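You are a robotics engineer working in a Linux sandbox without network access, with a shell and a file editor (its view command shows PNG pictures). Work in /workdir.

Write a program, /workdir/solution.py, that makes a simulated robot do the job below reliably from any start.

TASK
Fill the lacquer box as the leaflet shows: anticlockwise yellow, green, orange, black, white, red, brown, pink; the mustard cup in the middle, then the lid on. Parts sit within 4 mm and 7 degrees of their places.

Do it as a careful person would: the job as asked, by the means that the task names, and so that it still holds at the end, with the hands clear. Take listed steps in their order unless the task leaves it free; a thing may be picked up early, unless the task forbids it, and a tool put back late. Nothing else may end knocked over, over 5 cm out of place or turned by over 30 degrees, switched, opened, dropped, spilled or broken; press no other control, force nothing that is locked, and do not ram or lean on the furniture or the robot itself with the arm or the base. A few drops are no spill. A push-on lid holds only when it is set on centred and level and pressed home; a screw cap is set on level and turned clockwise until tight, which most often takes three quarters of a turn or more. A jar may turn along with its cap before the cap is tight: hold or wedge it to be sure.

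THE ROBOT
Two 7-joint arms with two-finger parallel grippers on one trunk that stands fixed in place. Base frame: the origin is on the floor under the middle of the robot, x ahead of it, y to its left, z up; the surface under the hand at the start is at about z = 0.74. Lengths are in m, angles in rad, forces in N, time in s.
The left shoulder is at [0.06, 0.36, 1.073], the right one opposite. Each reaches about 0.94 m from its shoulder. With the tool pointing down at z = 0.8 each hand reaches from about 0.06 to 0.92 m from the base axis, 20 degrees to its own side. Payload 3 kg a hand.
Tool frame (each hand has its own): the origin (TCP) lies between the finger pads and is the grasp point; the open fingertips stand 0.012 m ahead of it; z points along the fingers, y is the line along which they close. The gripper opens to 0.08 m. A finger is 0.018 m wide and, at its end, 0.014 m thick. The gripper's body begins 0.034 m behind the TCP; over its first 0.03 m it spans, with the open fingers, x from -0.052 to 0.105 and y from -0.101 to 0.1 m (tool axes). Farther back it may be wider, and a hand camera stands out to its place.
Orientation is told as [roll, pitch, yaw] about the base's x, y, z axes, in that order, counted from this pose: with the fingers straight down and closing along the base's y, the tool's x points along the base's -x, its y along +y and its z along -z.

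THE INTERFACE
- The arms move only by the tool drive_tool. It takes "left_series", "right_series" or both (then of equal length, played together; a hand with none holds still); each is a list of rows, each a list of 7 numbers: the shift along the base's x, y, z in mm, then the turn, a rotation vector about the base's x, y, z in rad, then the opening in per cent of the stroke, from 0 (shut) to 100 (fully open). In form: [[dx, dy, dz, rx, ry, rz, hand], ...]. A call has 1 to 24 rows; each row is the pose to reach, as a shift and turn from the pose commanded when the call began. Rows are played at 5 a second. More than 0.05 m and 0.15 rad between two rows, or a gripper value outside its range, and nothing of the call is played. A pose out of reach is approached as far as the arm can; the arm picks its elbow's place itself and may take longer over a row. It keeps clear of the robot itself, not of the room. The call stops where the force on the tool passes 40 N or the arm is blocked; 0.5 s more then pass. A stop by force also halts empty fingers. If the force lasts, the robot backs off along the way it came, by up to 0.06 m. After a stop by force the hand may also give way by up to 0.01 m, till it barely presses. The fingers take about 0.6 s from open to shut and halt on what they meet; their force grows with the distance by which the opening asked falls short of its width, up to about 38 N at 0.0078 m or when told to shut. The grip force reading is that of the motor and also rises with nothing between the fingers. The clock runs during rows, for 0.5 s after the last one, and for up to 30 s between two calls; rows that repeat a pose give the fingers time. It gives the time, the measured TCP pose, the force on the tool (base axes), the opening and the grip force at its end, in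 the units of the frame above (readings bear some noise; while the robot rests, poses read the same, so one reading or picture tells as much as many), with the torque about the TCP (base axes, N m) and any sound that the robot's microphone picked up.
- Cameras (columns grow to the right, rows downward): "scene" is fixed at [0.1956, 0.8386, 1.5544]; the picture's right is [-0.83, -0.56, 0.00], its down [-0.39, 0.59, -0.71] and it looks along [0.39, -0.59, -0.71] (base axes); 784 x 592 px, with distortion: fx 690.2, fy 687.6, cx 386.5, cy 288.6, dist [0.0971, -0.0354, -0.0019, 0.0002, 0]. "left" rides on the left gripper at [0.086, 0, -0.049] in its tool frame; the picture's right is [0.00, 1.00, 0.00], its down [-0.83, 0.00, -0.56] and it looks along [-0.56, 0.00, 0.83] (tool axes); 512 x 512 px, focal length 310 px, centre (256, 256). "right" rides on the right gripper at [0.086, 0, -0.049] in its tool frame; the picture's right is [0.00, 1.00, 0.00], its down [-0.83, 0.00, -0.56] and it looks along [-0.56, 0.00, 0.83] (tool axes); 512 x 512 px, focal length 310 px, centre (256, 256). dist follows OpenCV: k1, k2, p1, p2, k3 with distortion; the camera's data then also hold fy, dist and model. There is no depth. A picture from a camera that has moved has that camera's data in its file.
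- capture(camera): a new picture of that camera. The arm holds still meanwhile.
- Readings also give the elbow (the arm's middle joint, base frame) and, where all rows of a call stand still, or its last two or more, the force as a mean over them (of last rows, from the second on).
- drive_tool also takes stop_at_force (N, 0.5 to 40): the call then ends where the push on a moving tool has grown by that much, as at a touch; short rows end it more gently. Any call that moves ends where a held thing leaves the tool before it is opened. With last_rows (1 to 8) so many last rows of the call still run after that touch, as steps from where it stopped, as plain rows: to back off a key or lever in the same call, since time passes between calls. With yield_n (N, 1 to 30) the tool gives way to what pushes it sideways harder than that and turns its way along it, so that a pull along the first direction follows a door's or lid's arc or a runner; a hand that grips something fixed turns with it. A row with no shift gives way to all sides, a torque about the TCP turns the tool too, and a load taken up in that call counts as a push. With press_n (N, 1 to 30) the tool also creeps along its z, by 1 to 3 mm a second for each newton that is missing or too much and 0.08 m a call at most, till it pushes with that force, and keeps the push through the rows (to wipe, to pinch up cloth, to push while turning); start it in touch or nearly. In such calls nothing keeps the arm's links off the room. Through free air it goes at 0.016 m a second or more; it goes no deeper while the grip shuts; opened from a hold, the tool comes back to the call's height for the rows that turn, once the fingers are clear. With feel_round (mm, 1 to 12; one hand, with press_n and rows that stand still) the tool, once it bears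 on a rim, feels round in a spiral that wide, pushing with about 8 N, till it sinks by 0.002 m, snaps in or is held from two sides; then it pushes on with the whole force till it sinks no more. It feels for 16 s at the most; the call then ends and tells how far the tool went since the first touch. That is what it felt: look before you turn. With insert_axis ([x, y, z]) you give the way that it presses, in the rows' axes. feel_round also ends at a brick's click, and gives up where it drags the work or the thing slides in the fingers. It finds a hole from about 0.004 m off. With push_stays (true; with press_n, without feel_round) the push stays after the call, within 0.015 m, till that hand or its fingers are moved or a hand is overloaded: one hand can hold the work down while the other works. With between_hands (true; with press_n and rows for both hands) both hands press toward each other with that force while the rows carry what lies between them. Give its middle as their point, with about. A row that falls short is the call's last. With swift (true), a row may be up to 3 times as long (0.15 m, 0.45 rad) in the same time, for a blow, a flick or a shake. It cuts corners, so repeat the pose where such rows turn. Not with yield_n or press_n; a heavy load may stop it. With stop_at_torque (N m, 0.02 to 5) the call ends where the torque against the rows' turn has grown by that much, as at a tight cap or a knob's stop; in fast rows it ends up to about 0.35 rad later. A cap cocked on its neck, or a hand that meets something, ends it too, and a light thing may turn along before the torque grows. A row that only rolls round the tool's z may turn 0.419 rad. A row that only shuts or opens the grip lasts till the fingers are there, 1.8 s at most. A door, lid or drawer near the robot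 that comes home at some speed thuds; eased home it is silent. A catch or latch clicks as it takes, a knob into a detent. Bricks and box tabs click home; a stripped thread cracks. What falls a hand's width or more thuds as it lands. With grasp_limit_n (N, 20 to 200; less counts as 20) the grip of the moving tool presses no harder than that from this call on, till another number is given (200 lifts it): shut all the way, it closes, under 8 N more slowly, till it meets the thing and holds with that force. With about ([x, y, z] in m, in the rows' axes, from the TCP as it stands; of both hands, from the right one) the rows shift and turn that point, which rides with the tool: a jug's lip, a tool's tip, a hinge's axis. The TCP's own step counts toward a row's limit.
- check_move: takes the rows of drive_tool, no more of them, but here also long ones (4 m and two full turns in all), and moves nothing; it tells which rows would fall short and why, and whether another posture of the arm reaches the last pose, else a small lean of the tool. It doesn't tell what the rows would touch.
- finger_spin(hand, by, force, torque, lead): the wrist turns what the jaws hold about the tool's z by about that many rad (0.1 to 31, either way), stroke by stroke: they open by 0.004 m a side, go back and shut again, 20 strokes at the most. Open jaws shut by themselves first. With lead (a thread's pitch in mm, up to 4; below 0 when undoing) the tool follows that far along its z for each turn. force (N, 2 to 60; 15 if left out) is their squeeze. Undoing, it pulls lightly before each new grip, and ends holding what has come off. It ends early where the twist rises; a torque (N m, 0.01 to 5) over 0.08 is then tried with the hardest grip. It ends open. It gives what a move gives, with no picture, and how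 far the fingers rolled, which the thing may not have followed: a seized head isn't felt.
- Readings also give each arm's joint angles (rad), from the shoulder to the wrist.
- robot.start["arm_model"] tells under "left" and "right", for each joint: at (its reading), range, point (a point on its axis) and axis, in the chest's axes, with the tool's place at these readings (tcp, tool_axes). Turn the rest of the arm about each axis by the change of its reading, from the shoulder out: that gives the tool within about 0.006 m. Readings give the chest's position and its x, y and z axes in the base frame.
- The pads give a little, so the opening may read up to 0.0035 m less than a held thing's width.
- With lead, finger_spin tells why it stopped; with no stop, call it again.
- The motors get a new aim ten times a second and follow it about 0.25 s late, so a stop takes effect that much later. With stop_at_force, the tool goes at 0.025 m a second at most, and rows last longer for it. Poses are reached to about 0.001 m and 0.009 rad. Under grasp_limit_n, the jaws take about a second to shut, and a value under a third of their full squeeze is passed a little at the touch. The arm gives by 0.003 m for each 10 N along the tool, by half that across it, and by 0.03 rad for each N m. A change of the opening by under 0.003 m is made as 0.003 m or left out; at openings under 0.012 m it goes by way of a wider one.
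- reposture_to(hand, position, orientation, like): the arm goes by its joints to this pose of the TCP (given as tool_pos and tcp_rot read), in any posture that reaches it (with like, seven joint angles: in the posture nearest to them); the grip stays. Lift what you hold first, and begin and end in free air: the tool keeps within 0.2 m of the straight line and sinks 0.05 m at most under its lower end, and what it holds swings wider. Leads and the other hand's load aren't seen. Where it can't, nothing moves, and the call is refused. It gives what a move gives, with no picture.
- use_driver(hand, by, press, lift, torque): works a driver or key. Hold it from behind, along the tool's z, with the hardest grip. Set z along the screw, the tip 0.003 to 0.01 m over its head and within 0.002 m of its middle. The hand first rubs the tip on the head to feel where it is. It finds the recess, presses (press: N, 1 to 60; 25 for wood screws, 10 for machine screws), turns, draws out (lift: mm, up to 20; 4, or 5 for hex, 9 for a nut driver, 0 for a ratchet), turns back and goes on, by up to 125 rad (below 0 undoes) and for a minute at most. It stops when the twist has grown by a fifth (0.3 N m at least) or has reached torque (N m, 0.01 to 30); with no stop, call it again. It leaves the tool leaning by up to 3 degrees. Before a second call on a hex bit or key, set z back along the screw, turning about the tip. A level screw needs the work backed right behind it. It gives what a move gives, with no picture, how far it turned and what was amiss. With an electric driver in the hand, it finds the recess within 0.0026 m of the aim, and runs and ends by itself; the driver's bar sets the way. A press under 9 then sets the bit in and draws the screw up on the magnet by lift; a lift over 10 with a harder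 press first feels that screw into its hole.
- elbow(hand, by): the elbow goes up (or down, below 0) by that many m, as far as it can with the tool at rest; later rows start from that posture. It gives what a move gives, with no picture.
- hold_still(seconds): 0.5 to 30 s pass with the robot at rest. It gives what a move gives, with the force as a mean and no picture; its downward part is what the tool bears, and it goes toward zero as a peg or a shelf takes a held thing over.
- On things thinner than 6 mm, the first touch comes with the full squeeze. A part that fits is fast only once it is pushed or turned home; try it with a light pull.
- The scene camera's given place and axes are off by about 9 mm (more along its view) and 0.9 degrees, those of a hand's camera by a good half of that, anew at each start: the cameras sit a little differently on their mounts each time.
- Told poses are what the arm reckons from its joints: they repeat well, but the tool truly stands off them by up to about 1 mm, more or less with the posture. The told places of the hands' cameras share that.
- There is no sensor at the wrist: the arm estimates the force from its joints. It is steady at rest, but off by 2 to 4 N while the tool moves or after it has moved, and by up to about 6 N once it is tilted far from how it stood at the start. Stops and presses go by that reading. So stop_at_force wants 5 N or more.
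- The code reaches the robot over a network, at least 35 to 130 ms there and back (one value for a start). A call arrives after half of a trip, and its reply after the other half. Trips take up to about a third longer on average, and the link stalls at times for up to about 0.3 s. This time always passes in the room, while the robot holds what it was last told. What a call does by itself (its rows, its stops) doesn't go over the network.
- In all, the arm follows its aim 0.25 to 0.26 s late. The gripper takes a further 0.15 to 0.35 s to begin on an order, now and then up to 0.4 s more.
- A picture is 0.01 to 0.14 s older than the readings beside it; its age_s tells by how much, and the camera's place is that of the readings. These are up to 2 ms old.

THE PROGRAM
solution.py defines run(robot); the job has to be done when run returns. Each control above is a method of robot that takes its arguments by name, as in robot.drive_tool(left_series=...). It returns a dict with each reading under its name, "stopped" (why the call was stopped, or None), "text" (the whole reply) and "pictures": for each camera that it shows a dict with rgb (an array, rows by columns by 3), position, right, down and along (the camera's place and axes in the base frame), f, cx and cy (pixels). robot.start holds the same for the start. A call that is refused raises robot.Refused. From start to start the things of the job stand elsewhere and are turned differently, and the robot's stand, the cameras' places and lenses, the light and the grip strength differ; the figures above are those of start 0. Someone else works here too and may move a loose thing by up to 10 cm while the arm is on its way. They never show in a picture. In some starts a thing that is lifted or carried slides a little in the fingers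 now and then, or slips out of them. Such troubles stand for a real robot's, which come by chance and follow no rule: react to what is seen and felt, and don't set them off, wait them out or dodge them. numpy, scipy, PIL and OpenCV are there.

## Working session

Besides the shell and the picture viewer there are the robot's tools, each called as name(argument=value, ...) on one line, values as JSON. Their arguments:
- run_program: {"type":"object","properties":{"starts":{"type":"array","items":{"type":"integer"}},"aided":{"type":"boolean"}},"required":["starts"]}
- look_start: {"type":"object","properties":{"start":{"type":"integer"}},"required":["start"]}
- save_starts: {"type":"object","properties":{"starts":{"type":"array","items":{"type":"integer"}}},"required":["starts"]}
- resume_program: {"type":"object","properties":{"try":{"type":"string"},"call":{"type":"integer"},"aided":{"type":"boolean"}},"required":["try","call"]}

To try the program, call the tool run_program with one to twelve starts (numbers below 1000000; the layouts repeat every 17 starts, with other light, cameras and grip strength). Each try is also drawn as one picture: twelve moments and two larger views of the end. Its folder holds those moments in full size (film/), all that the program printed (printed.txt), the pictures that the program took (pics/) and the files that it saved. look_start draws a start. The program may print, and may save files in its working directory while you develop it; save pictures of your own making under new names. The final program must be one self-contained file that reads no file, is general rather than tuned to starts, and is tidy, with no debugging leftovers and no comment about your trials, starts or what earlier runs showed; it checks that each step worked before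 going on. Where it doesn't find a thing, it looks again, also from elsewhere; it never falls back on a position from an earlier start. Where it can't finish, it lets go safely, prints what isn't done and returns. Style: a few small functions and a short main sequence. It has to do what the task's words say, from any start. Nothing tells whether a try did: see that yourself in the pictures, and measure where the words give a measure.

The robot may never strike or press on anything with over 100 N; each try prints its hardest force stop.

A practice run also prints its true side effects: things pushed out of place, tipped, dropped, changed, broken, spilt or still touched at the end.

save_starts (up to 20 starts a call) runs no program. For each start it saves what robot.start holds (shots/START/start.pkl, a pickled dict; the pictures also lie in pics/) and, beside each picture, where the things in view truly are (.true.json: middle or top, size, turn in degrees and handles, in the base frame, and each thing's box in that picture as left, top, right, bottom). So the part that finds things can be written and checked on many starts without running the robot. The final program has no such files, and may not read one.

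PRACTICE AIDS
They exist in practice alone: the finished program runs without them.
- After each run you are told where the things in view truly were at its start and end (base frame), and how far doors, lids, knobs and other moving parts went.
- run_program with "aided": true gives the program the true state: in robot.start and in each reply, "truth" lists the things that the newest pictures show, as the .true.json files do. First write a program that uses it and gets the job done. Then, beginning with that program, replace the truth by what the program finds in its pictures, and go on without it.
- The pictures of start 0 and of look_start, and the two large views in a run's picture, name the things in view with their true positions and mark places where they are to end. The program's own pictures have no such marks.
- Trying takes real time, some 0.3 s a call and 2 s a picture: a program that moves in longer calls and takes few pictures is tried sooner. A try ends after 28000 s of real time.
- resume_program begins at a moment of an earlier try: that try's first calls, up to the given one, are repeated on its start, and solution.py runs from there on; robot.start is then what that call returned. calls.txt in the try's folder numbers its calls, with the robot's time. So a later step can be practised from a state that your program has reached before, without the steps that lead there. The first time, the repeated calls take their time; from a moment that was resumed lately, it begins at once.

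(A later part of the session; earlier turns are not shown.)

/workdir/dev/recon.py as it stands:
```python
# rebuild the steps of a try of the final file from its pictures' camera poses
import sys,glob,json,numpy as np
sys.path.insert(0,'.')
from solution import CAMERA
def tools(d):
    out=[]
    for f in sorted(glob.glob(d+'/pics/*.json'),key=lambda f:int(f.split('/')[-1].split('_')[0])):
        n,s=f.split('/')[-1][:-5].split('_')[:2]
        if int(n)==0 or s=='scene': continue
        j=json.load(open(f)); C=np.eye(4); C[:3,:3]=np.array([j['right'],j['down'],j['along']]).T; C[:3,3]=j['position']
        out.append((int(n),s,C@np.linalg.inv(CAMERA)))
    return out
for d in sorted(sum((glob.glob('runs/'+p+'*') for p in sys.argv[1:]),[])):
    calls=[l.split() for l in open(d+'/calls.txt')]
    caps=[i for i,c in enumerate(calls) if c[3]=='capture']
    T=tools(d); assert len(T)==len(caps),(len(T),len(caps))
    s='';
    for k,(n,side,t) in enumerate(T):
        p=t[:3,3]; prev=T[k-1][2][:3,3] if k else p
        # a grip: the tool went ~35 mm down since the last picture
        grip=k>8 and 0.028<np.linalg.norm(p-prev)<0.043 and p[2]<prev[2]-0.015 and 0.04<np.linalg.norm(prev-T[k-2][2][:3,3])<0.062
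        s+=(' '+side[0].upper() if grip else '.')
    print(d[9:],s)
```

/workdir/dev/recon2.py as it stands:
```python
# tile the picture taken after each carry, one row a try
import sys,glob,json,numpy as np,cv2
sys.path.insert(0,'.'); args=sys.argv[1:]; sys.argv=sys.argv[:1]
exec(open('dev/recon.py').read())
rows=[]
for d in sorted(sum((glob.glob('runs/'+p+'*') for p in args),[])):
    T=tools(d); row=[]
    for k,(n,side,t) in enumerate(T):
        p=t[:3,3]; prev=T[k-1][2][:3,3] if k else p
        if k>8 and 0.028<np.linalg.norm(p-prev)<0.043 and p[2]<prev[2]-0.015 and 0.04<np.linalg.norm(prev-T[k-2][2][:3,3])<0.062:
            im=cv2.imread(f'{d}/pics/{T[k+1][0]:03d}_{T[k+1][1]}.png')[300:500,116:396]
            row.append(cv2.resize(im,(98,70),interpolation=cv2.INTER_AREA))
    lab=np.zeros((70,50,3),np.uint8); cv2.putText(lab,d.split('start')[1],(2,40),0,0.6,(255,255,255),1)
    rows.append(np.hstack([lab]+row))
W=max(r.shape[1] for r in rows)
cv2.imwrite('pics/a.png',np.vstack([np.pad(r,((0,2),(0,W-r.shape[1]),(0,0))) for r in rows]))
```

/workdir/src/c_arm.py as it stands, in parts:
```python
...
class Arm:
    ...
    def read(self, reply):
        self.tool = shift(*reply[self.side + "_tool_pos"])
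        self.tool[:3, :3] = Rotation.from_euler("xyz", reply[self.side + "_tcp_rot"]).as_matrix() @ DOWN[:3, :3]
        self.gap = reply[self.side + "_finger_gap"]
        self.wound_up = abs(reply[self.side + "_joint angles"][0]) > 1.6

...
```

View /workdir/pics/a.png

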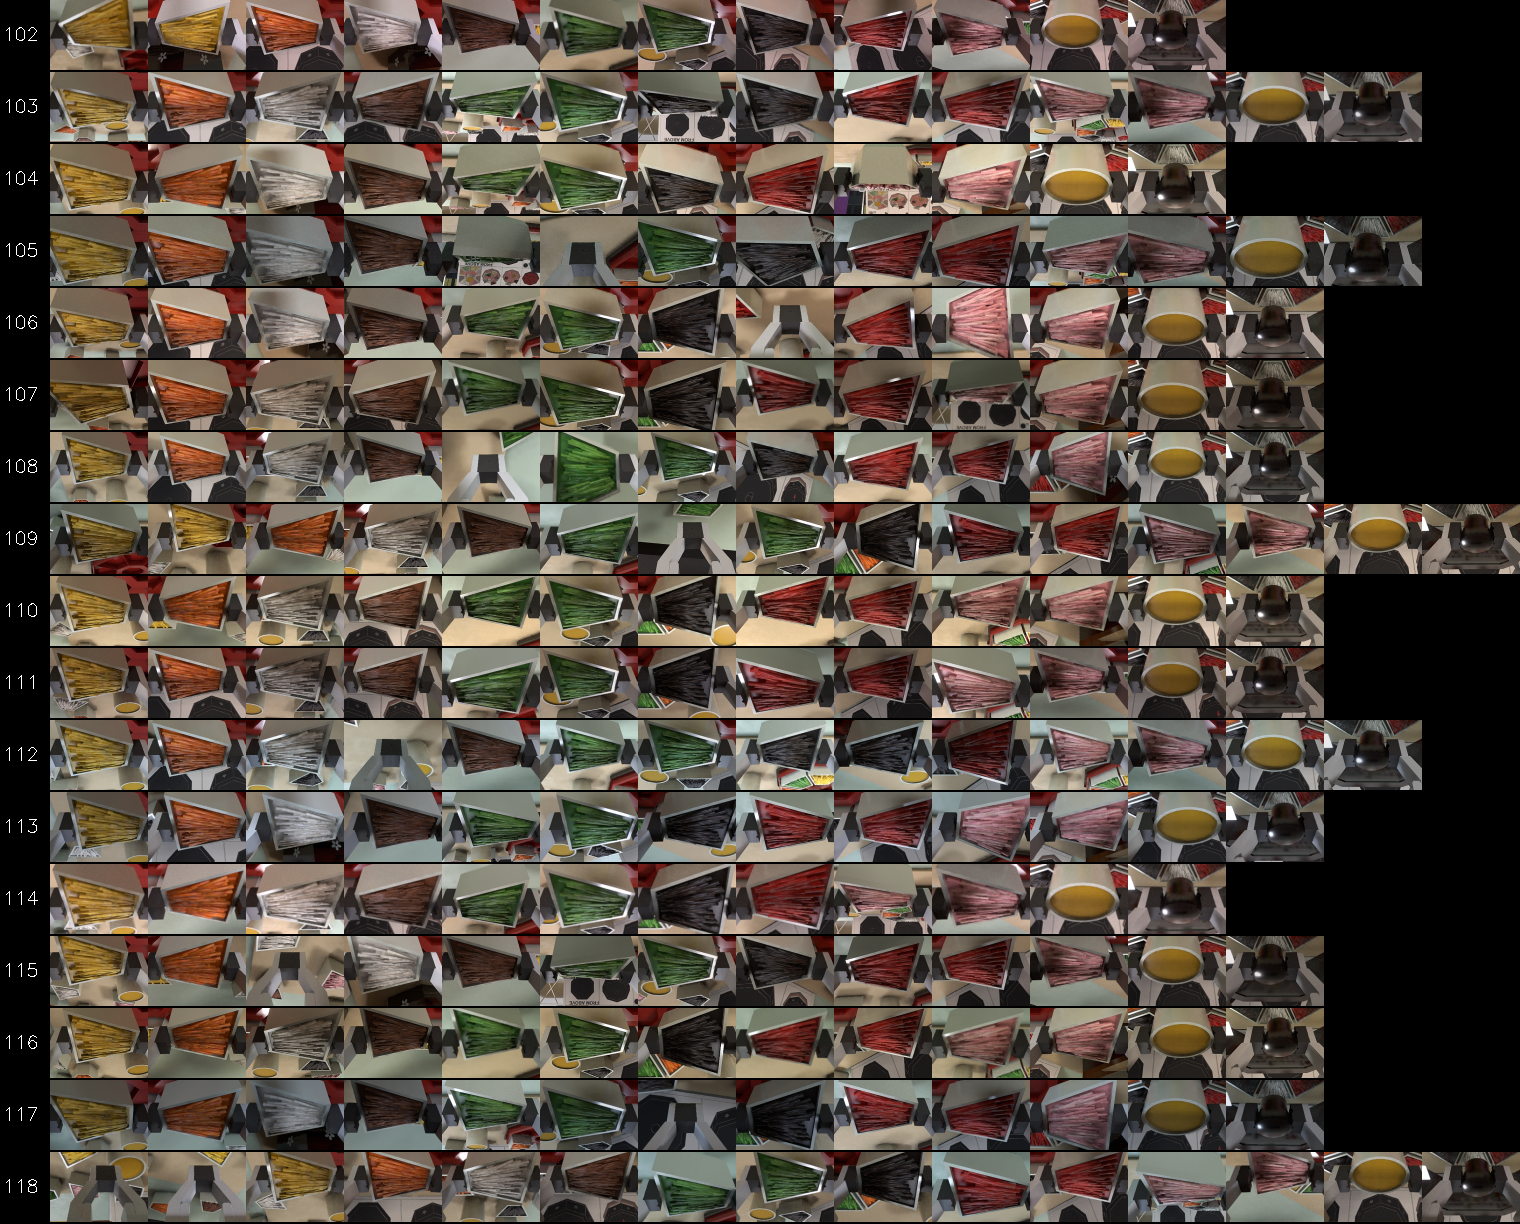

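run_program(starts=[4731,58207,90412,133337,271828,314159,402611,555001,618033,707106,866025,999331], aided=false)

```text
start 4731: the program ran to its end; ended at 423 s after 217 calls; force stops 0; side effects: none; picture: runs/023_start4731/film.png
truly, at the start (base frame, m): egg yolk dish middle [0.668, -0.137, 0.764], turned 178.0 degrees; cucumber dish middle [0.792, -0.26, 0.764], turned -33.0 degrees; carrot dish middle [0.499, -0.151, 0.764], turned -100.0 degrees; mushroom dish middle [0.772, -0.06, 0.764], turned 0.0 degrees; radish dish middle [0.48, -0.017, 0.763], turned 179.0 degrees; red pepper dish middle [0.644, -0.276, 0.764], turned 31.0 degrees; beef dish middle [0.538, -0.234, 0.764], turned 0.0 degrees; shrimp dish middle [0.837, -0.153, 0.761], turned -164.0 degrees; mustard cup middle [0.655, -0.06, 0.772], turned -90.0 degrees; lacquer lid middle [0.655, 0.39, 0.788], turned -90.0 degrees; lacquer box middle [0.655, 0.125, 0.761], turned -90.0 degrees; beige platter board middle [0.655, 0.115, 0.744], turned -90.0 degrees; platter leaflet middle [0.928, 0.115, 0.873], turned -90.0 degrees
truly, at the end (base frame, m): egg yolk dish middle [0.583, 0.125, 0.774], turned -89.0 degrees; cucumber dish middle [0.604, 0.073, 0.774], turned -45.0 degrees; carrot dish middle [0.655, 0.052, 0.774], turned 0.0 degrees; mushroom dish middle [0.706, 0.074, 0.774], turned 45.0 degrees; radish dish middle [0.728, 0.124, 0.774], turned 89.0 degrees; red pepper dish middle [0.707, 0.175, 0.774], turned 135.0 degrees; beef dish middle [0.656, 0.197, 0.774], turned -180.0 degrees; shrimp dish middle [0.605, 0.176, 0.774], turned -135.0 degrees; mustard cup middle [0.656, 0.125, 0.782], turned -128.0 degrees; lacquer lid middle [0.656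, 0.125, 0.8], turned -90.0 degrees; blue shorts middle [0.62, 0.641, 0.777], its own corners (two of the hem, then the upper outer ends) [[0.609, 0.596, 0.745], [0.739, 0.605, 0.745], [0.738, 0.709, 0.75], [0.59, 0.735, 0.746]], the middle of its top edge [0.695, 0.662, 0.745], 18% lying open; washing basket middle [0.64, 0.648, 0.78], turned 0.0 degrees
truly, parts that move: hall end sliding door slides from 660 (shut) to 0 (open) mm: 0 at the start, 0 to 0 on the way, 0 at the end

start 58207: the program ran to its end; ended at 422 s after 218 calls; force stops 0; side effects: none; picture: runs/023_start58207/film.png
truly, at the start (base frame, m): egg yolk dish middle [0.705, -0.047, 0.764], turned 0.0 degrees; cucumber dish middle [0.822, -0.134, 0.764], turned 0.0 degrees; carrot dish middle [0.453, -0.026, 0.755], turned -5.0 degrees; mushroom dish middle [0.822, 0.04, 0.764], turned 0.0 degrees; radish dish middle [0.571, 0.054, 0.764], turned 107.0 degrees; red pepper dish middle [0.705, -0.167, 0.764], turned -75.0 degrees; beef dish middle [0.502, -0.143, 0.755], turned 96.0 degrees; shrimp dish middle [0.822, -0.047, 0.764], turned 0.0 degrees; mustard cup middle [0.731, 0.023, 0.772], turned 0.0 degrees; lacquer lid middle [0.618, 0.478, 0.788], turned 175.0 degrees; lacquer box middle [0.705, 0.225, 0.761], turned -90.0 degrees; beige platter board middle [0.705, 0.215, 0.744], turned -90.0 degrees
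truly, at the end (base frame, m): egg yolk dish middle [0.633, 0.224, 0.774], turned -90.0 degrees; cucumber dish middle [0.654, 0.173, 0.774], turned -45.0 degrees; carrot dish middle [0.706, 0.151, 0.774], turned 0.0 degrees; mushroom dish middle [0.756, 0.173, 0.774], turned 45.0 degrees; radish dish middle [0.778, 0.224, 0.774], turned 89.0 degrees; red pepper dish middle [0.757, 0.276, 0.774], turned 135.0 degrees; beef dish middle [0.706, 0.297, 0.774], turned 180.0 degrees; shrimp dish middle [0.654, 0.276, 0.774], turned -135.0 degrees; mustard cup middle [0.706, 0.225, 0.782], turned 138.0 degrees; lacquer lid middle [0.707, 0.224, 0.8], turned -180.0 degrees; lacquer box middle [0.705, 0.225, 0.761], turned -90.0 degrees; beige platter board middle [0.705, 0.215, 0.744], turned -90.0 degrees
truly, parts that move: hall end sliding door slides from 660 (shut) to 0 (open) mm: 0 at the start, 0 to 0 on the way, 0 at the end

start 90412: the program ran to its end; ended at 420 s after 217 calls; force stops 0; side effects: none; picture: runs/023_start90412/film.png
truly, at the start (base frame, m): egg yolk dish middle [0.7, -0.038, 0.764], turned -81.0 degrees; cucumber dish middle [0.885, -0.148, 0.761], turned -162.0 degrees; carrot dish middle [0.588, 0.003, 0.764], turned 0.0 degrees; mushroom dish middle [0.822, 0.09, 0.764], turned 0.0 degrees; radish dish middle [0.429, 0.123, 0.755], turned -129.0 degrees; red pepper dish middle [0.706, -0.162, 0.761], turned -165.0 degrees; beef dish middle [0.436, -0.09, 0.755], turned -170.0 degrees; shrimp dish middle [0.822, 0.003, 0.764], turned 0.0 degrees; mustard cup middle [0.68, 0.05, 0.772], turned 102.0 degrees; lacquer lid middle [0.656, 0.538, 0.788], turned -174.0 degrees; lacquer box middle [0.705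, 0.275, 0.761], turned -90.0 degrees; beige platter board middle [0.705, 0.265, 0.744], turned -90.0 degrees; platter leaflet middle [0.978, 0.265, 0.873], turned -90.0 degrees
truly, at the end (base frame, m): egg yolk dish middle [0.633, 0.275, 0.774], turned -90.0 degrees; cucumber dish middle [0.655, 0.223, 0.774], turned -45.0 degrees; carrot dish middle [0.706, 0.202, 0.774], turned 0.0 degrees; mushroom dish middle [0.757, 0.224, 0.774], turned 45.0 degrees; radish dish middle [0.778, 0.276, 0.774], turned 90.0 degrees; red pepper dish middle [0.757, 0.326, 0.774], turned 134.0 degrees; beef dish middle [0.706, 0.348, 0.774], turned 179.0 degrees; shrimp dish middle [0.655, 0.326, 0.774], turned -135.0 degrees; mustard cup middle [0.706, 0.275, 0.782], turned 56.0 degrees; lacquer lid middle [0.705, 0.275, 0.8], turned -180.0 degrees; lacquer box middle [0.705, 0.275, 0.761], turned -90.0 degrees; beige platter board middle [0.705, 0.265, 0.744], turned -90.0 degrees
truly, parts that move: hall end sliding door slides from 660 (shut) to 0 (open) mm: 0 at the start, 0 to 0 on the way, 0 at the end

start 133337: the program ran to its end; ended at 436 s after 215 calls; force stops 0; side effects: none; picture: runs/023_start133337/film.png
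truly, at the start (base frame, m): egg yolk dish middle [0.7, -0.038, 0.764], turned -81.0 degrees; cucumber dish middle [0.885, -0.148, 0.761], turned -162.0 degrees; carrot dish middle [0.588, 0.003, 0.764], turned 0.0 degrees; mushroom dish middle [0.822, 0.09, 0.764], turned 0.0 degrees; radish dish middle [0.429, 0.122, 0.755], turned -129.0 degrees; red pepper dish middle [0.706, -0.162, 0.761], turned -165.0 degrees; beef dish middle [0.436, -0.09, 0.755], turned -170.0 degrees; shrimp dish middle [0.822, 0.003, 0.764], turned 0.0 degrees; mustard cup middle [0.68, 0.05, 0.772], turned 102.0 degrees; lacquer lid middle [0.656, 0.538, 0.788], turned -174.0 degrees; lacquer box middle [0.705, 0.275, 0.761], turned -90.0 degrees; beige platter board middle [0.705, 0.265, 0.744], turned -90.0 degrees; platter leaflet middle [0.978, 0.265, 0.873], turned -90.0 degrees
truly, at the end (base frame, m): egg yolk dish middle [0.633, 0.274, 0.774], turned -90.0 degrees; cucumber dish middle [0.654, 0.222, 0.774], turned -45.0 degrees; carrot dish middle [0.706, 0.202, 0.774], turned 0.0 degrees; mushroom dish middle [0.757, 0.223, 0.774], turned 45.0 degrees; radish dish middle [0.779, 0.274, 0.774], turned 90.0 degrees; red pepper dish middle [0.758, 0.326, 0.774], turned 135.0 degrees; beef dish middle [0.705, 0.346, 0.774], turned -180.0 degrees; shrimp dish middle [0.654, 0.326, 0.774], turned -135.0 degrees; mustard cup middle [0.705, 0.275, 0.782], turned 55.0 degrees; lacquer lid middle [0.706, 0.275, 0.8], turned 180.0 degrees; lacquer box middle [0.705, 0.275, 0.761], turned -90.0 degrees; beige platter board middle [0.705, 0.265, 0.744], turned -90.0 degrees
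truly, parts that move: hall end sliding door slides from 660 (shut) to 0 (open) mm: 0 at the start, 0 to 0 on the way, 0 at the end

start 271828: the program ran to its end; ended at 423 s after 207 calls; force stops 0; side effects: none; picture: runs/023_start271828/film.png
truly, at the start (base frame, m): egg yolk dish middle [0.705, 0.003, 0.764], turned 0.0 degrees; cucumber dish middle [0.822, -0.084, 0.764], turned 0.0 degrees; carrot dish middle [0.588, 0.003, 0.764], turned 0.0 degrees; mushroom dish middle [0.822, 0.09, 0.764], turned 0.0 degrees; radish dish middle [0.451, 0.084, 0.755], turned -152.0 degrees; red pepper dish middle [0.714, -0.15, 0.763], turned -66.0 degrees; beef dish middle [0.588, -0.084, 0.764], turned 0.0 degrees; shrimp dish middle [0.822, 0.003, 0.764], turned 0.0 degrees; mustard cup middle [0.681, 0.087, 0.772], turned 65.0 degrees; lacquer lid middle [0.705, 0.54, 0.788], turned -90.0 degrees; lacquer box middle [0.705, 0.275, 0.761], turned -90.0 degrees; beige platter board middle [0.705, 0.265, 0.744], turned -90.0 degrees
truly, at the end (base frame, m): egg yolk dish middle [0.633, 0.275, 0.774], turned -90.0 degrees; cucumber dish middle [0.654, 0.222, 0.774], turned -45.0 degrees; carrot dish middle [0.705, 0.202, 0.774], turned 0.0 degrees; mushroom dish middle [0.756, 0.224, 0.774], turned 45.0 degrees; radish dish middle [0.778, 0.276, 0.774], turned 90.0 degrees; red pepper dish middle [0.757, 0.325, 0.774], turned 135.0 degrees; beef dish middle [0.705, 0.346, 0.774], turned -180.0 degrees; shrimp dish middle [0.655, 0.326, 0.774], turned -135.0 degrees; mustard cup middle [0.706, 0.274, 0.782], turned 19.0 degrees; lacquer lid middle [0.706, 0.274, 0.8], turned -90.0 degrees; lacquer box middle [0.705, 0.275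, 0.761], turned -90.0 degrees; beige platter board middle [0.705, 0.265, 0.744], turned -90.0 degrees
truly, parts that move: hall end sliding door slides from 660 (shut) to 0 (open) mm: 0 at the start, 0 to 0 on the way, 0 at the end

start 314159: the program ran to its end; ended at 416 s after 217 calls; force stops 0; side effects: none; picture: runs/023_start314159/film.png
truly, at the start (base frame, m): egg yolk dish middle [0.705, -0.047, 0.764], turned 0.0 degrees; cucumber dish middle [0.822, -0.134, 0.764], turned 0.0 degrees; carrot dish middle [0.453, -0.026, 0.755], turned -5.0 degrees; mushroom dish middle [0.822, 0.04, 0.764], turned 0.0 degrees; radish dish middle [0.571, 0.054, 0.764], turned 107.0 degrees; red pepper dish middle [0.705, -0.167, 0.764], turned -75.0 degrees; beef dish middle [0.502, -0.143, 0.755], turned 96.0 degrees; shrimp dish middle [0.822, -0.047, 0.764], turned 0.0 degrees; mustard cup middle [0.731, 0.023, 0.772], turned 0.0 degrees; lacquer lid middle [0.618, 0.478, 0.788], turned 175.0 degrees; lacquer box middle [0.705, 0.225, 0.761], turned -90.0 degrees; beige platter board middle [0.705, 0.215, 0.744], turned -90.0 degrees
truly, at the end (base frame, m): egg yolk dish middle [0.633, 0.224, 0.774], turned -89.0 degrees; cucumber dish middle [0.654, 0.173, 0.774], turned -45.0 degrees; carrot dish middle [0.706, 0.151, 0.774], turned 0.0 degrees; mushroom dish middle [0.757, 0.173, 0.774], turned 45.0 degrees; radish dish middle [0.778, 0.224, 0.774], turned 89.0 degrees; red pepper dish middle [0.757, 0.275, 0.774], turned 135.0 degrees; beef dish middle [0.706, 0.298, 0.774], turned 180.0 degrees; shrimp dish middle [0.654, 0.275, 0.774], turned -135.0 degrees; mustard cup middle [0.705, 0.224, 0.782], turned 135.0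 degrees; lacquer lid middle [0.706, 0.225, 0.8], turned -179.0 degrees; lacquer box middle [0.705, 0.225, 0.761], turned -90.0 degrees; blue shorts middle [0.67, 0.741, 0.777], its own corners (two of the hem, then the upper outer ends) [[0.659, 0.696, 0.745], [0.789, 0.705, 0.745], [0.788, 0.809, 0.75], [0.64, 0.835, 0.746]], the middle of its top edge [0.745, 0.762, 0.745], 18% lying open; beige platter board middle [0.705, 0.215, 0.744], turned -90.0 degrees
truly, parts that move: hall end sliding door slides from 660 (shut) to 0 (open) mm: 0 at the start, 0 to 0 on the way, 0 at the end

start 402611: the program ran to its end; ended at 406 s after 201 calls; force stops 0; side effects: none; picture: runs/023_start402611/film.png
truly, at the start (base frame, m): egg yolk dish middle [0.674, 0.019, 0.764], turned -174.0 degrees; cucumber dish middle [0.771, -0.118, 0.764], turned 21.0 degrees; carrot dish middle [0.522, 0.011, 0.764], turned -14.0 degrees; mushroom dish middle [0.772, 0.09, 0.764], turned 0.0 degrees; radish dish middle [0.538, 0.09, 0.764], turned 0.0 degrees; red pepper dish middle [0.636, -0.156, 0.762], turned 70.0 degrees; beef dish middle [0.538, -0.084, 0.764], turned 0.0 degrees; shrimp dish middle [0.772, 0.003, 0.764], turned 0.0 degrees; mustard cup middle [0.655, 0.09, 0.772], turned -90.0 degrees; lacquer lid middle [0.617, 0.54, 0.788], turned -74.0 degrees; lacquer box middle [0.655, 0.275, 0.761], turned -90.0 degrees; beige platter board middle [0.655, 0.265, 0.744], turned -90.0 degrees; platter leaflet middle [0.932, 0.241, 0.873], turned -89.0 degrees
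truly, at the end (base frame, m): egg yolk dish middle [0.583, 0.275, 0.774], turned -90.0 degrees; cucumber dish middle [0.604, 0.223, 0.774], turned -45.0 degrees; carrot dish middle [0.655, 0.202, 0.774], turned 0.0 degrees; mushroom dish middle [0.707, 0.224, 0.774], turned 45.0 degrees; radish dish middle [0.727, 0.275, 0.774], turned 90.0 degrees; red pepper dish middle [0.708, 0.326, 0.774], turned 134.0 degrees; beef dish middle [0.655, 0.347, 0.774], turned -180.0 degrees; shrimp dish middle [0.603, 0.327, 0.774], turned -135.0 degrees; mustard cup middle [0.655, 0.274, 0.782], turned 42.0 degrees; lacquer lid middle [0.656, 0.275, 0.8], turned -90.0 degrees; lacquer box middle [0.655, 0.275, 0.761], turned -90.0 degrees; beige platter board middle [0.655, 0.265, 0.744], turned -90.0 degrees
truly, parts that move: hall end sliding door slides from 660 (shut) to 0 (open) mm: 0 at the start, 0 to 0 on the way, 0 at the end

start 555001: the program ran to its end; ended at 458 s after 225 calls; force stops 0; side effects: none; picture: runs/023_start555001/film.png
truly, at the start (base frame, m): egg yolk dish middle [0.705, 0.003, 0.764], turned 0.0 degrees; cucumber dish middle [0.854, -0.121, 0.764], turned -147.0 degrees; carrot dish middle [0.424, -0.012, 0.755], turned 79.0 degrees; mushroom dish middle [0.805, 0.083, 0.764], turned -10.0 degrees; radish dish middle [0.509, 0.105, 0.755], turned -157.0 degrees; red pepper dish middle [0.717, -0.114, 0.764], turned -45.0 degrees; beef dish middle [0.588, -0.084, 0.764], turned 0.0 degrees; shrimp dish middle [0.851, -0.012, 0.764], turned 107.0 degrees; mustard cup middle [0.705, 0.09, 0.772], turned -90.0 degrees; lacquer lid middle [0.685, 0.525, 0.788], turned -84.0 degrees; lacquer box middle [0.705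, 0.275, 0.761], turned -90.0 degrees; beige platter board middle [0.705, 0.265, 0.744], turned -90.0 degrees
truly, at the end (base frame, m): egg yolk dish middle [0.632, 0.274, 0.774], turned -89.0 degrees; cucumber dish middle [0.655, 0.224, 0.774], turned -45.0 degrees; carrot dish middle [0.704, 0.203, 0.774], turned 0.0 degrees; mushroom dish middle [0.757, 0.224, 0.774], turned 45.0 degrees; radish dish middle [0.778, 0.276, 0.774], turned 90.0 degrees; red pepper dish middle [0.757, 0.327, 0.774], turned 135.0 degrees; beef dish middle [0.704, 0.347, 0.774], turned -180.0 degrees; shrimp dish middle [0.654, 0.328, 0.774], turned -135.0 degrees; mustard cup middle [0.706, 0.275, 0.782], turned -134.0 degrees; lacquer lid middle [0.706, 0.275, 0.8], turned -44.0 degrees; lacquer box middle [0.705, 0.275, 0.761], turned -90.0 degrees; beige platter board middle [0.705, 0.265, 0.744], turned -90.0 degrees
truly, parts that move: hall end sliding door slides from 660 (shut) to 0 (open) mm: 0 at the start, 0 to 0 on the way, 0 at the end

start 618033: the program ran to its end; ended at 411 s after 207 calls; force stops 0; side effects: none; picture: runs/023_start618033/film.png
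truly, at the start (base frame, m): egg yolk dish middle [0.705, 0.003, 0.764], turned 0.0 degrees; cucumber dish middle [0.822, -0.084, 0.764], turned 0.0 degrees; carrot dish middle [0.588, 0.003, 0.764], turned 0.0 degrees; mushroom dish middle [0.822, 0.09, 0.764], turned 0.0 degrees; radish dish middle [0.451, 0.084, 0.755], turned -152.0 degrees; red pepper dish middle [0.714, -0.15, 0.763], turned -66.0 degrees; beef dish middle [0.588, -0.084, 0.764], turned 0.0 degrees; shrimp dish middle [0.822, 0.003, 0.764], turned 0.0 degrees; mustard cup middle [0.681, 0.087, 0.772], turned 65.0 degrees; lacquer lid middle [0.705, 0.54, 0.788], turned -90.0 degrees; lacquer box middle [0.705, 0.275, 0.761], turned -90.0 degrees; beige platter board middle [0.705, 0.265, 0.744], turned -90.0 degrees
truly, at the end (base frame, m): egg yolk dish middle [0.633, 0.274, 0.774], turned -90.0 degrees; cucumber dish middle [0.654, 0.224, 0.774], turned -46.0 degrees; carrot dish middle [0.706, 0.202, 0.774], turned 0.0 degrees; mushroom dish middle [0.757, 0.223, 0.774], turned 45.0 degrees; radish dish middle [0.778, 0.275, 0.774], turned 90.0 degrees; red pepper dish middle [0.758, 0.326, 0.774], turned 135.0 degrees; beef dish middle [0.706, 0.347, 0.774], turned -180.0 degrees; shrimp dish middle [0.654, 0.326, 0.774], turned -135.0 degrees; mustard cup middle [0.706, 0.275, 0.782], turned 16.0 degrees; lacquer lid middle [0.706, 0.275, 0.8], turned -90.0 degrees; lacquer box middle [0.705, 0.275, 0.761], turned -90.0 degrees; beige platter board middle [0.705, 0.265, 0.744], turned -90.0 degrees
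truly, parts that move: hall end sliding door slides from 660 (shut) to 0 (open) mm: 0 at the start, 0 to 0 on the way, 0 at the end

start 707106: the program ran to its end; ended at 421 s after 219 calls; force stops 0; side effects: none; picture: runs/023_start707106/film.png
truly, at the start (base frame, m): egg yolk dish middle [0.68, -0.14, 0.764], turned -19.0 degrees; cucumber dish middle [0.785, -0.239, 0.764], turned -177.0 degrees; carrot dish middle [0.344, -0.138, 0.755], turned 30.0 degrees; mushroom dish middle [0.772, -0.06, 0.764], turned 0.0 degrees; radish dish middle [0.5, -0.055, 0.764], turned -131.0 degrees; red pepper dish middle [0.665, -0.285, 0.764], turned 168.0 degrees; beef dish middle [0.538, -0.234, 0.764], turned 0.0 degrees; shrimp dish middle [0.817, -0.157, 0.764], turned -177.0 degrees; mustard cup middle [0.682, -0.039, 0.772], turned -132.0 degrees; lacquer lid middle [0.655, 0.39, 0.788], turned -90.0 degrees; lacquer box middle [0.655, 0.125, 0.761], turned -90.0 degrees; beige platter board middle [0.655, 0.115, 0.744], turned -90.0 degrees; platter leaflet middle [0.928, 0.115, 0.873], turned -90.0 degrees
truly, at the end (base frame, m): egg yolk dish middle [0.583, 0.124, 0.774], turned -90.0 degrees; cucumber dish middle [0.603, 0.074, 0.774], turned -45.0 degrees; carrot dish middle [0.656, 0.052, 0.774], turned 0.0 degrees; mushroom dish middle [0.707, 0.073, 0.774], turned 45.0 degrees; radish dish middle [0.727, 0.125, 0.774], turned 90.0 degrees; red pepper dish middle [0.707, 0.176, 0.774], turned 135.0 degrees; beef dish middle [0.655, 0.197, 0.774], turned -180.0 degrees; shrimp dish middle [0.604, 0.175, 0.774], turned -135.0 degrees; mustard cup middle [0.655, 0.124, 0.782], turned -173.0 degrees; lacquer lid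 middle [0.656, 0.124, 0.8], turned -90.0 degrees; blue shorts middle [0.62, 0.641, 0.777], its own corners (two of the hem, then the upper outer ends) [[0.609, 0.596, 0.745], [0.739, 0.605, 0.745], [0.738, 0.709, 0.75], [0.59, 0.735, 0.746]], the middle of its top edge [0.695, 0.662, 0.745], 18% lying open; washing basket middle [0.64, 0.648, 0.78], turned 0.0 degrees
truly, parts that move: hall end sliding door slides from 660 (shut) to 0 (open) mm: 0 at the start, 0 to 0 on the way, 0 at the end; rice bin lever slides from 0 (shut) to 40 (open) mm: -0 at the start, -0 to -0 on the way, -0 at the end

start 866025: the program ran to its end; ended at 482 s after 236 calls; force stops 0; side effects: none; picture: runs/023_start866025/film.png
truly, at the start (base frame, m): egg yolk dish middle [0.705, 0.003, 0.764], turned 0.0 degrees; cucumber dish middle [0.857, -0.152, 0.763], turned -5.0 degrees; carrot dish middle [0.529, 0.002, 0.763], turned -148.0 degrees; mushroom dish middle [0.789, 0.11, 0.764], turned -170.0 degrees; radish dish middle [0.588, 0.09, 0.764], turned 0.0 degrees; red pepper dish middle [0.696, -0.125, 0.764], turned -67.0 degrees; beef dish middle [0.521, -0.099, 0.761], turned 29.0 degrees; shrimp dish middle [0.806, 0.004, 0.764], turned -40.0 degrees; mustard cup middle [0.705, 0.09, 0.772], turned -90.0 degrees; lacquer lid middle [0.705, 0.54, 0.788], turned -90.0 degrees; lacquer box middle [0.705, 0.275, 0.761], turned -90.0 degrees; beige platter board middle [0.705, 0.265, 0.744], turned -90.0 degrees
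truly, at the end (base frame, m): egg yolk dish middle [0.633, 0.274, 0.774], turned -90.0 degrees; cucumber dish middle [0.655, 0.224, 0.774], turned -45.0 degrees; carrot dish middle [0.705, 0.203, 0.774], turned 0.0 degrees; mushroom dish middle [0.757, 0.223, 0.774], turned 45.0 degrees; radish dish middle [0.778, 0.275, 0.774], turned 90.0 degrees; red pepper dish middle [0.758, 0.326, 0.774], turned 135.0 degrees; beef dish middle [0.706, 0.347, 0.774], turned -180.0 degrees; shrimp dish middle [0.655, 0.327, 0.774], turned -135.0 degrees; mustard cup middle [0.706, 0.274, 0.782], turned -129.0 degrees; lacquer lid middle [0.706, 0.276, 0.8], turned -90.0 degrees; lacquer box middle [0.705, 0.275, 0.761], turned -90.0 degrees; beige platter board middle [0.705, 0.265, 0.744], turned -90.0 degrees
truly, parts that move: hall end sliding door slides from 660 (shut) to 0 (open) mm: 0 at the start, 0 to 0 on the way, 0 at the end

start 999331: the program ran to its end; ended at 453 s after 227 calls; force stops 0; side effects: none; picture: runs/023_start999331/film.png
truly, at the start (base frame, m): egg yolk dish middle [0.655, -0.047, 0.764], turned 0.0 degrees; cucumber dish middle [0.838, -0.207, 0.76], turned -70.0 degrees; carrot dish middle [0.542, -0.029, 0.764], turned -33.0 degrees; mushroom dish middle [0.772, 0.04, 0.764], turned 0.0 degrees; radish dish middle [0.501, 0.064, 0.764], turned 7.0 degrees; red pepper dish middle [0.744, -0.183, 0.764], turned 106.0 degrees; beef dish middle [0.375, -0.014, 0.755], turned -88.0 degrees; shrimp dish middle [0.801, -0.051, 0.764], turned 165.0 degrees; mustard cup middle [0.658, 0.056, 0.772], turned -63.0 degrees; lacquer lid middle [0.61, 0.49, 0.788], turned 0.0 degrees; lacquer box middle [0.655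, 0.225, 0.761], turned -90.0 degrees; beige platter board middle [0.655, 0.215, 0.744], turned -90.0 degrees
truly, at the end (base frame, m): egg yolk dish middle [0.583, 0.225, 0.774], turned -90.0 degrees; cucumber dish middle [0.604, 0.173, 0.774], turned -45.0 degrees; carrot dish middle [0.655, 0.153, 0.774], turned 0.0 degrees; mushroom dish middle [0.706, 0.174, 0.774], turned 45.0 degrees; radish dish middle [0.727, 0.225, 0.774], turned 90.0 degrees; red pepper dish middle [0.707, 0.276, 0.774], turned 135.0 degrees; beef dish middle [0.655, 0.297, 0.774], turned -180.0 degrees; shrimp dish middle [0.605, 0.276, 0.774], turned -135.0 degrees; mustard cup middle [0.656, 0.225, 0.782], turned -115.0 degrees; lacquer lid middle [0.656, 0.225, 0.8], turned 0.0 degrees; lacquer box middle [0.655, 0.225, 0.761], turned -90.0 degrees; beige platter board middle [0.655, 0.215, 0.744], turned -90.0 degrees; blue shorts middle [0.619, 0.742, 0.777], its own corners (two of the hem, then the upper outer ends) [[0.609, 0.696, 0.745], [0.739, 0.705, 0.745], [0.737, 0.81, 0.75], [0.589, 0.835, 0.746]], the middle of its top edge [0.695, 0.762, 0.745], 18% lying open; washing basket middle [0.64, 0.748, 0.78], turned 0.0 degrees
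truly, parts that move: hall end sliding door slides from 660 (shut) to 0 (open) mm: 0 at the start, 0 to 0 on the way, 0 at the end; inner hall end sliding door slides from 660 (shut) to 0 (open) mm: 0 at the start, 0 to 0 on the way, 0 at the end
```

```bash
cd /workdir && python3 dev/recon.py 023 && sed -i 's/(2,40),0,0.6/(0,40),0,0.38/' dev/recon2.py && python3 dev/recon2.py 023; for d in runs/023_*; do cat $d/printed.txt; cmp $d/solution.py solution.py; done
```

```text
start133337 ................. L....... L.... L.... L.... R.... L.... L.... R.... L.... L.... L..... L..
start271828 ................. L.... L.... L.... L.... R.... L.... L.... R.... L.... L.... L..... L..
start314159 ................. L.... L.... L.... L.... R.... L.... L.... R.... L.... R.... L.... L..... L..
start402611 .............. R.... L.... L.... L.... L.... R.... L.... L.... L.... L.... L..... L..
start4731 .............. L.... L.... L.... L.... R.... L.... L.... R.... L.... R.... L.... L..... L..
start555001 ................. L.... L.... L.... L.... R.... L.... L.... L.... L.... R.... L.... L...... L..
start58207 ................. L.... L.... L.... L.... R.... L.... L.... R.... L.... R.... L.... L..... L..
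start618033 ................. L.... L.... L.... L.... R.... L.... L.... R.... L.... L.... L..... L..
start707106 ................. L.... L.... L.... L.... R.... L.... L.... R.... L.... R.... L.... L..... L..
start866025 ................ L.... L....... L.... L.... R.... L.... L.... R.... L..... L.... L.... L..... L..
start90412 ................. L.... L.... L... L.... L.... R.... L.... L.... R.... L.... L.... L..... L..
start999331 ................. L.... L.... L.... L.... R.... L.... L.... R.... L...... R.... L.... L..... L..
```

View /workdir/pics/a.png

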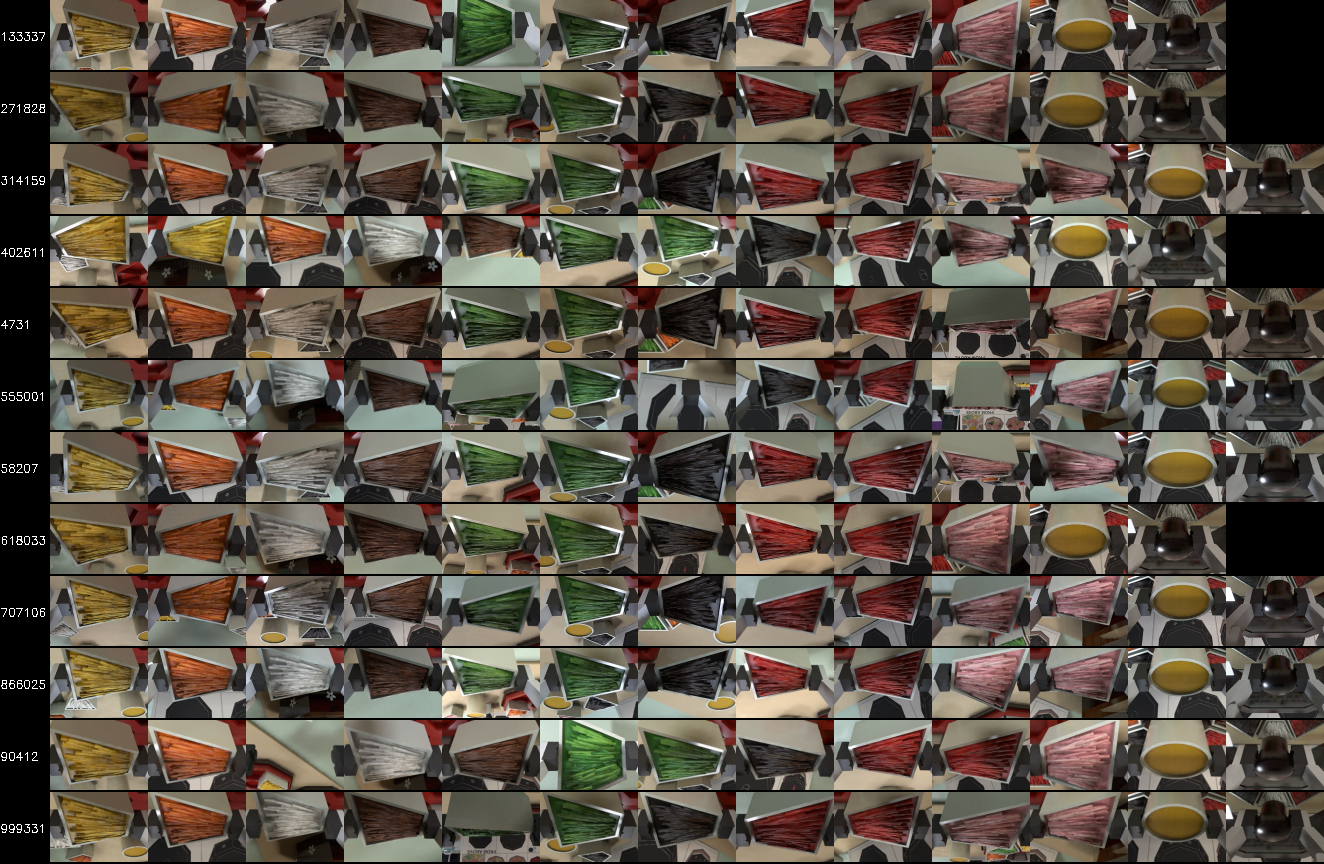

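```bash
cd /workdir && python3 - <<'E'
import sys; sys.argv=sys.argv[:1]
exec(open('dev/recon.py').read())
import cv2
def strip(d,ks):
    T=tools(d); row=[]
    for k in ks:
        n,s,t=T[k]; im=cv2.resize(cv2.imread(f'{d}/pics/{n:03d}_{s}.png'),(220,220),interpolation=cv2.INTER_AREA)
        cv2.putText(im,'%d %.3f %.3f %.3f'%(n,*t[:3,3]),(2,12),0,0.42,(255,255,0),1); row.append(im)
    return np.hstack(row)
cv2.imwrite('pics/a.png',np.vstack([strip('runs/023_start90412',range(25,32)),strip('runs/023_start555001',range(-9,-2))]))
E
```

```text
(no output)
```

View /workdir/pics/a.png

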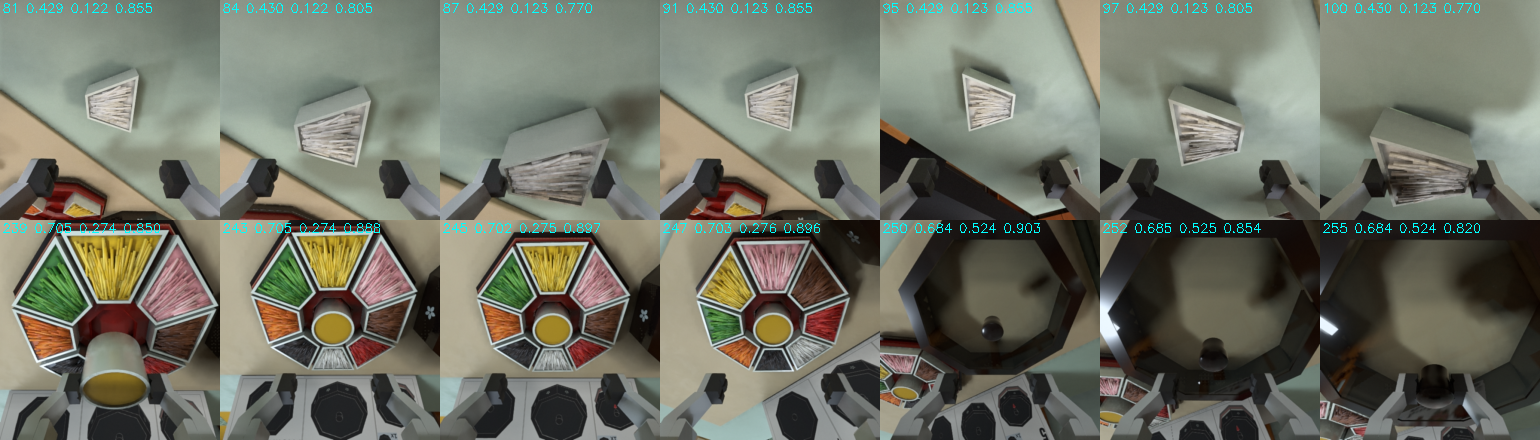

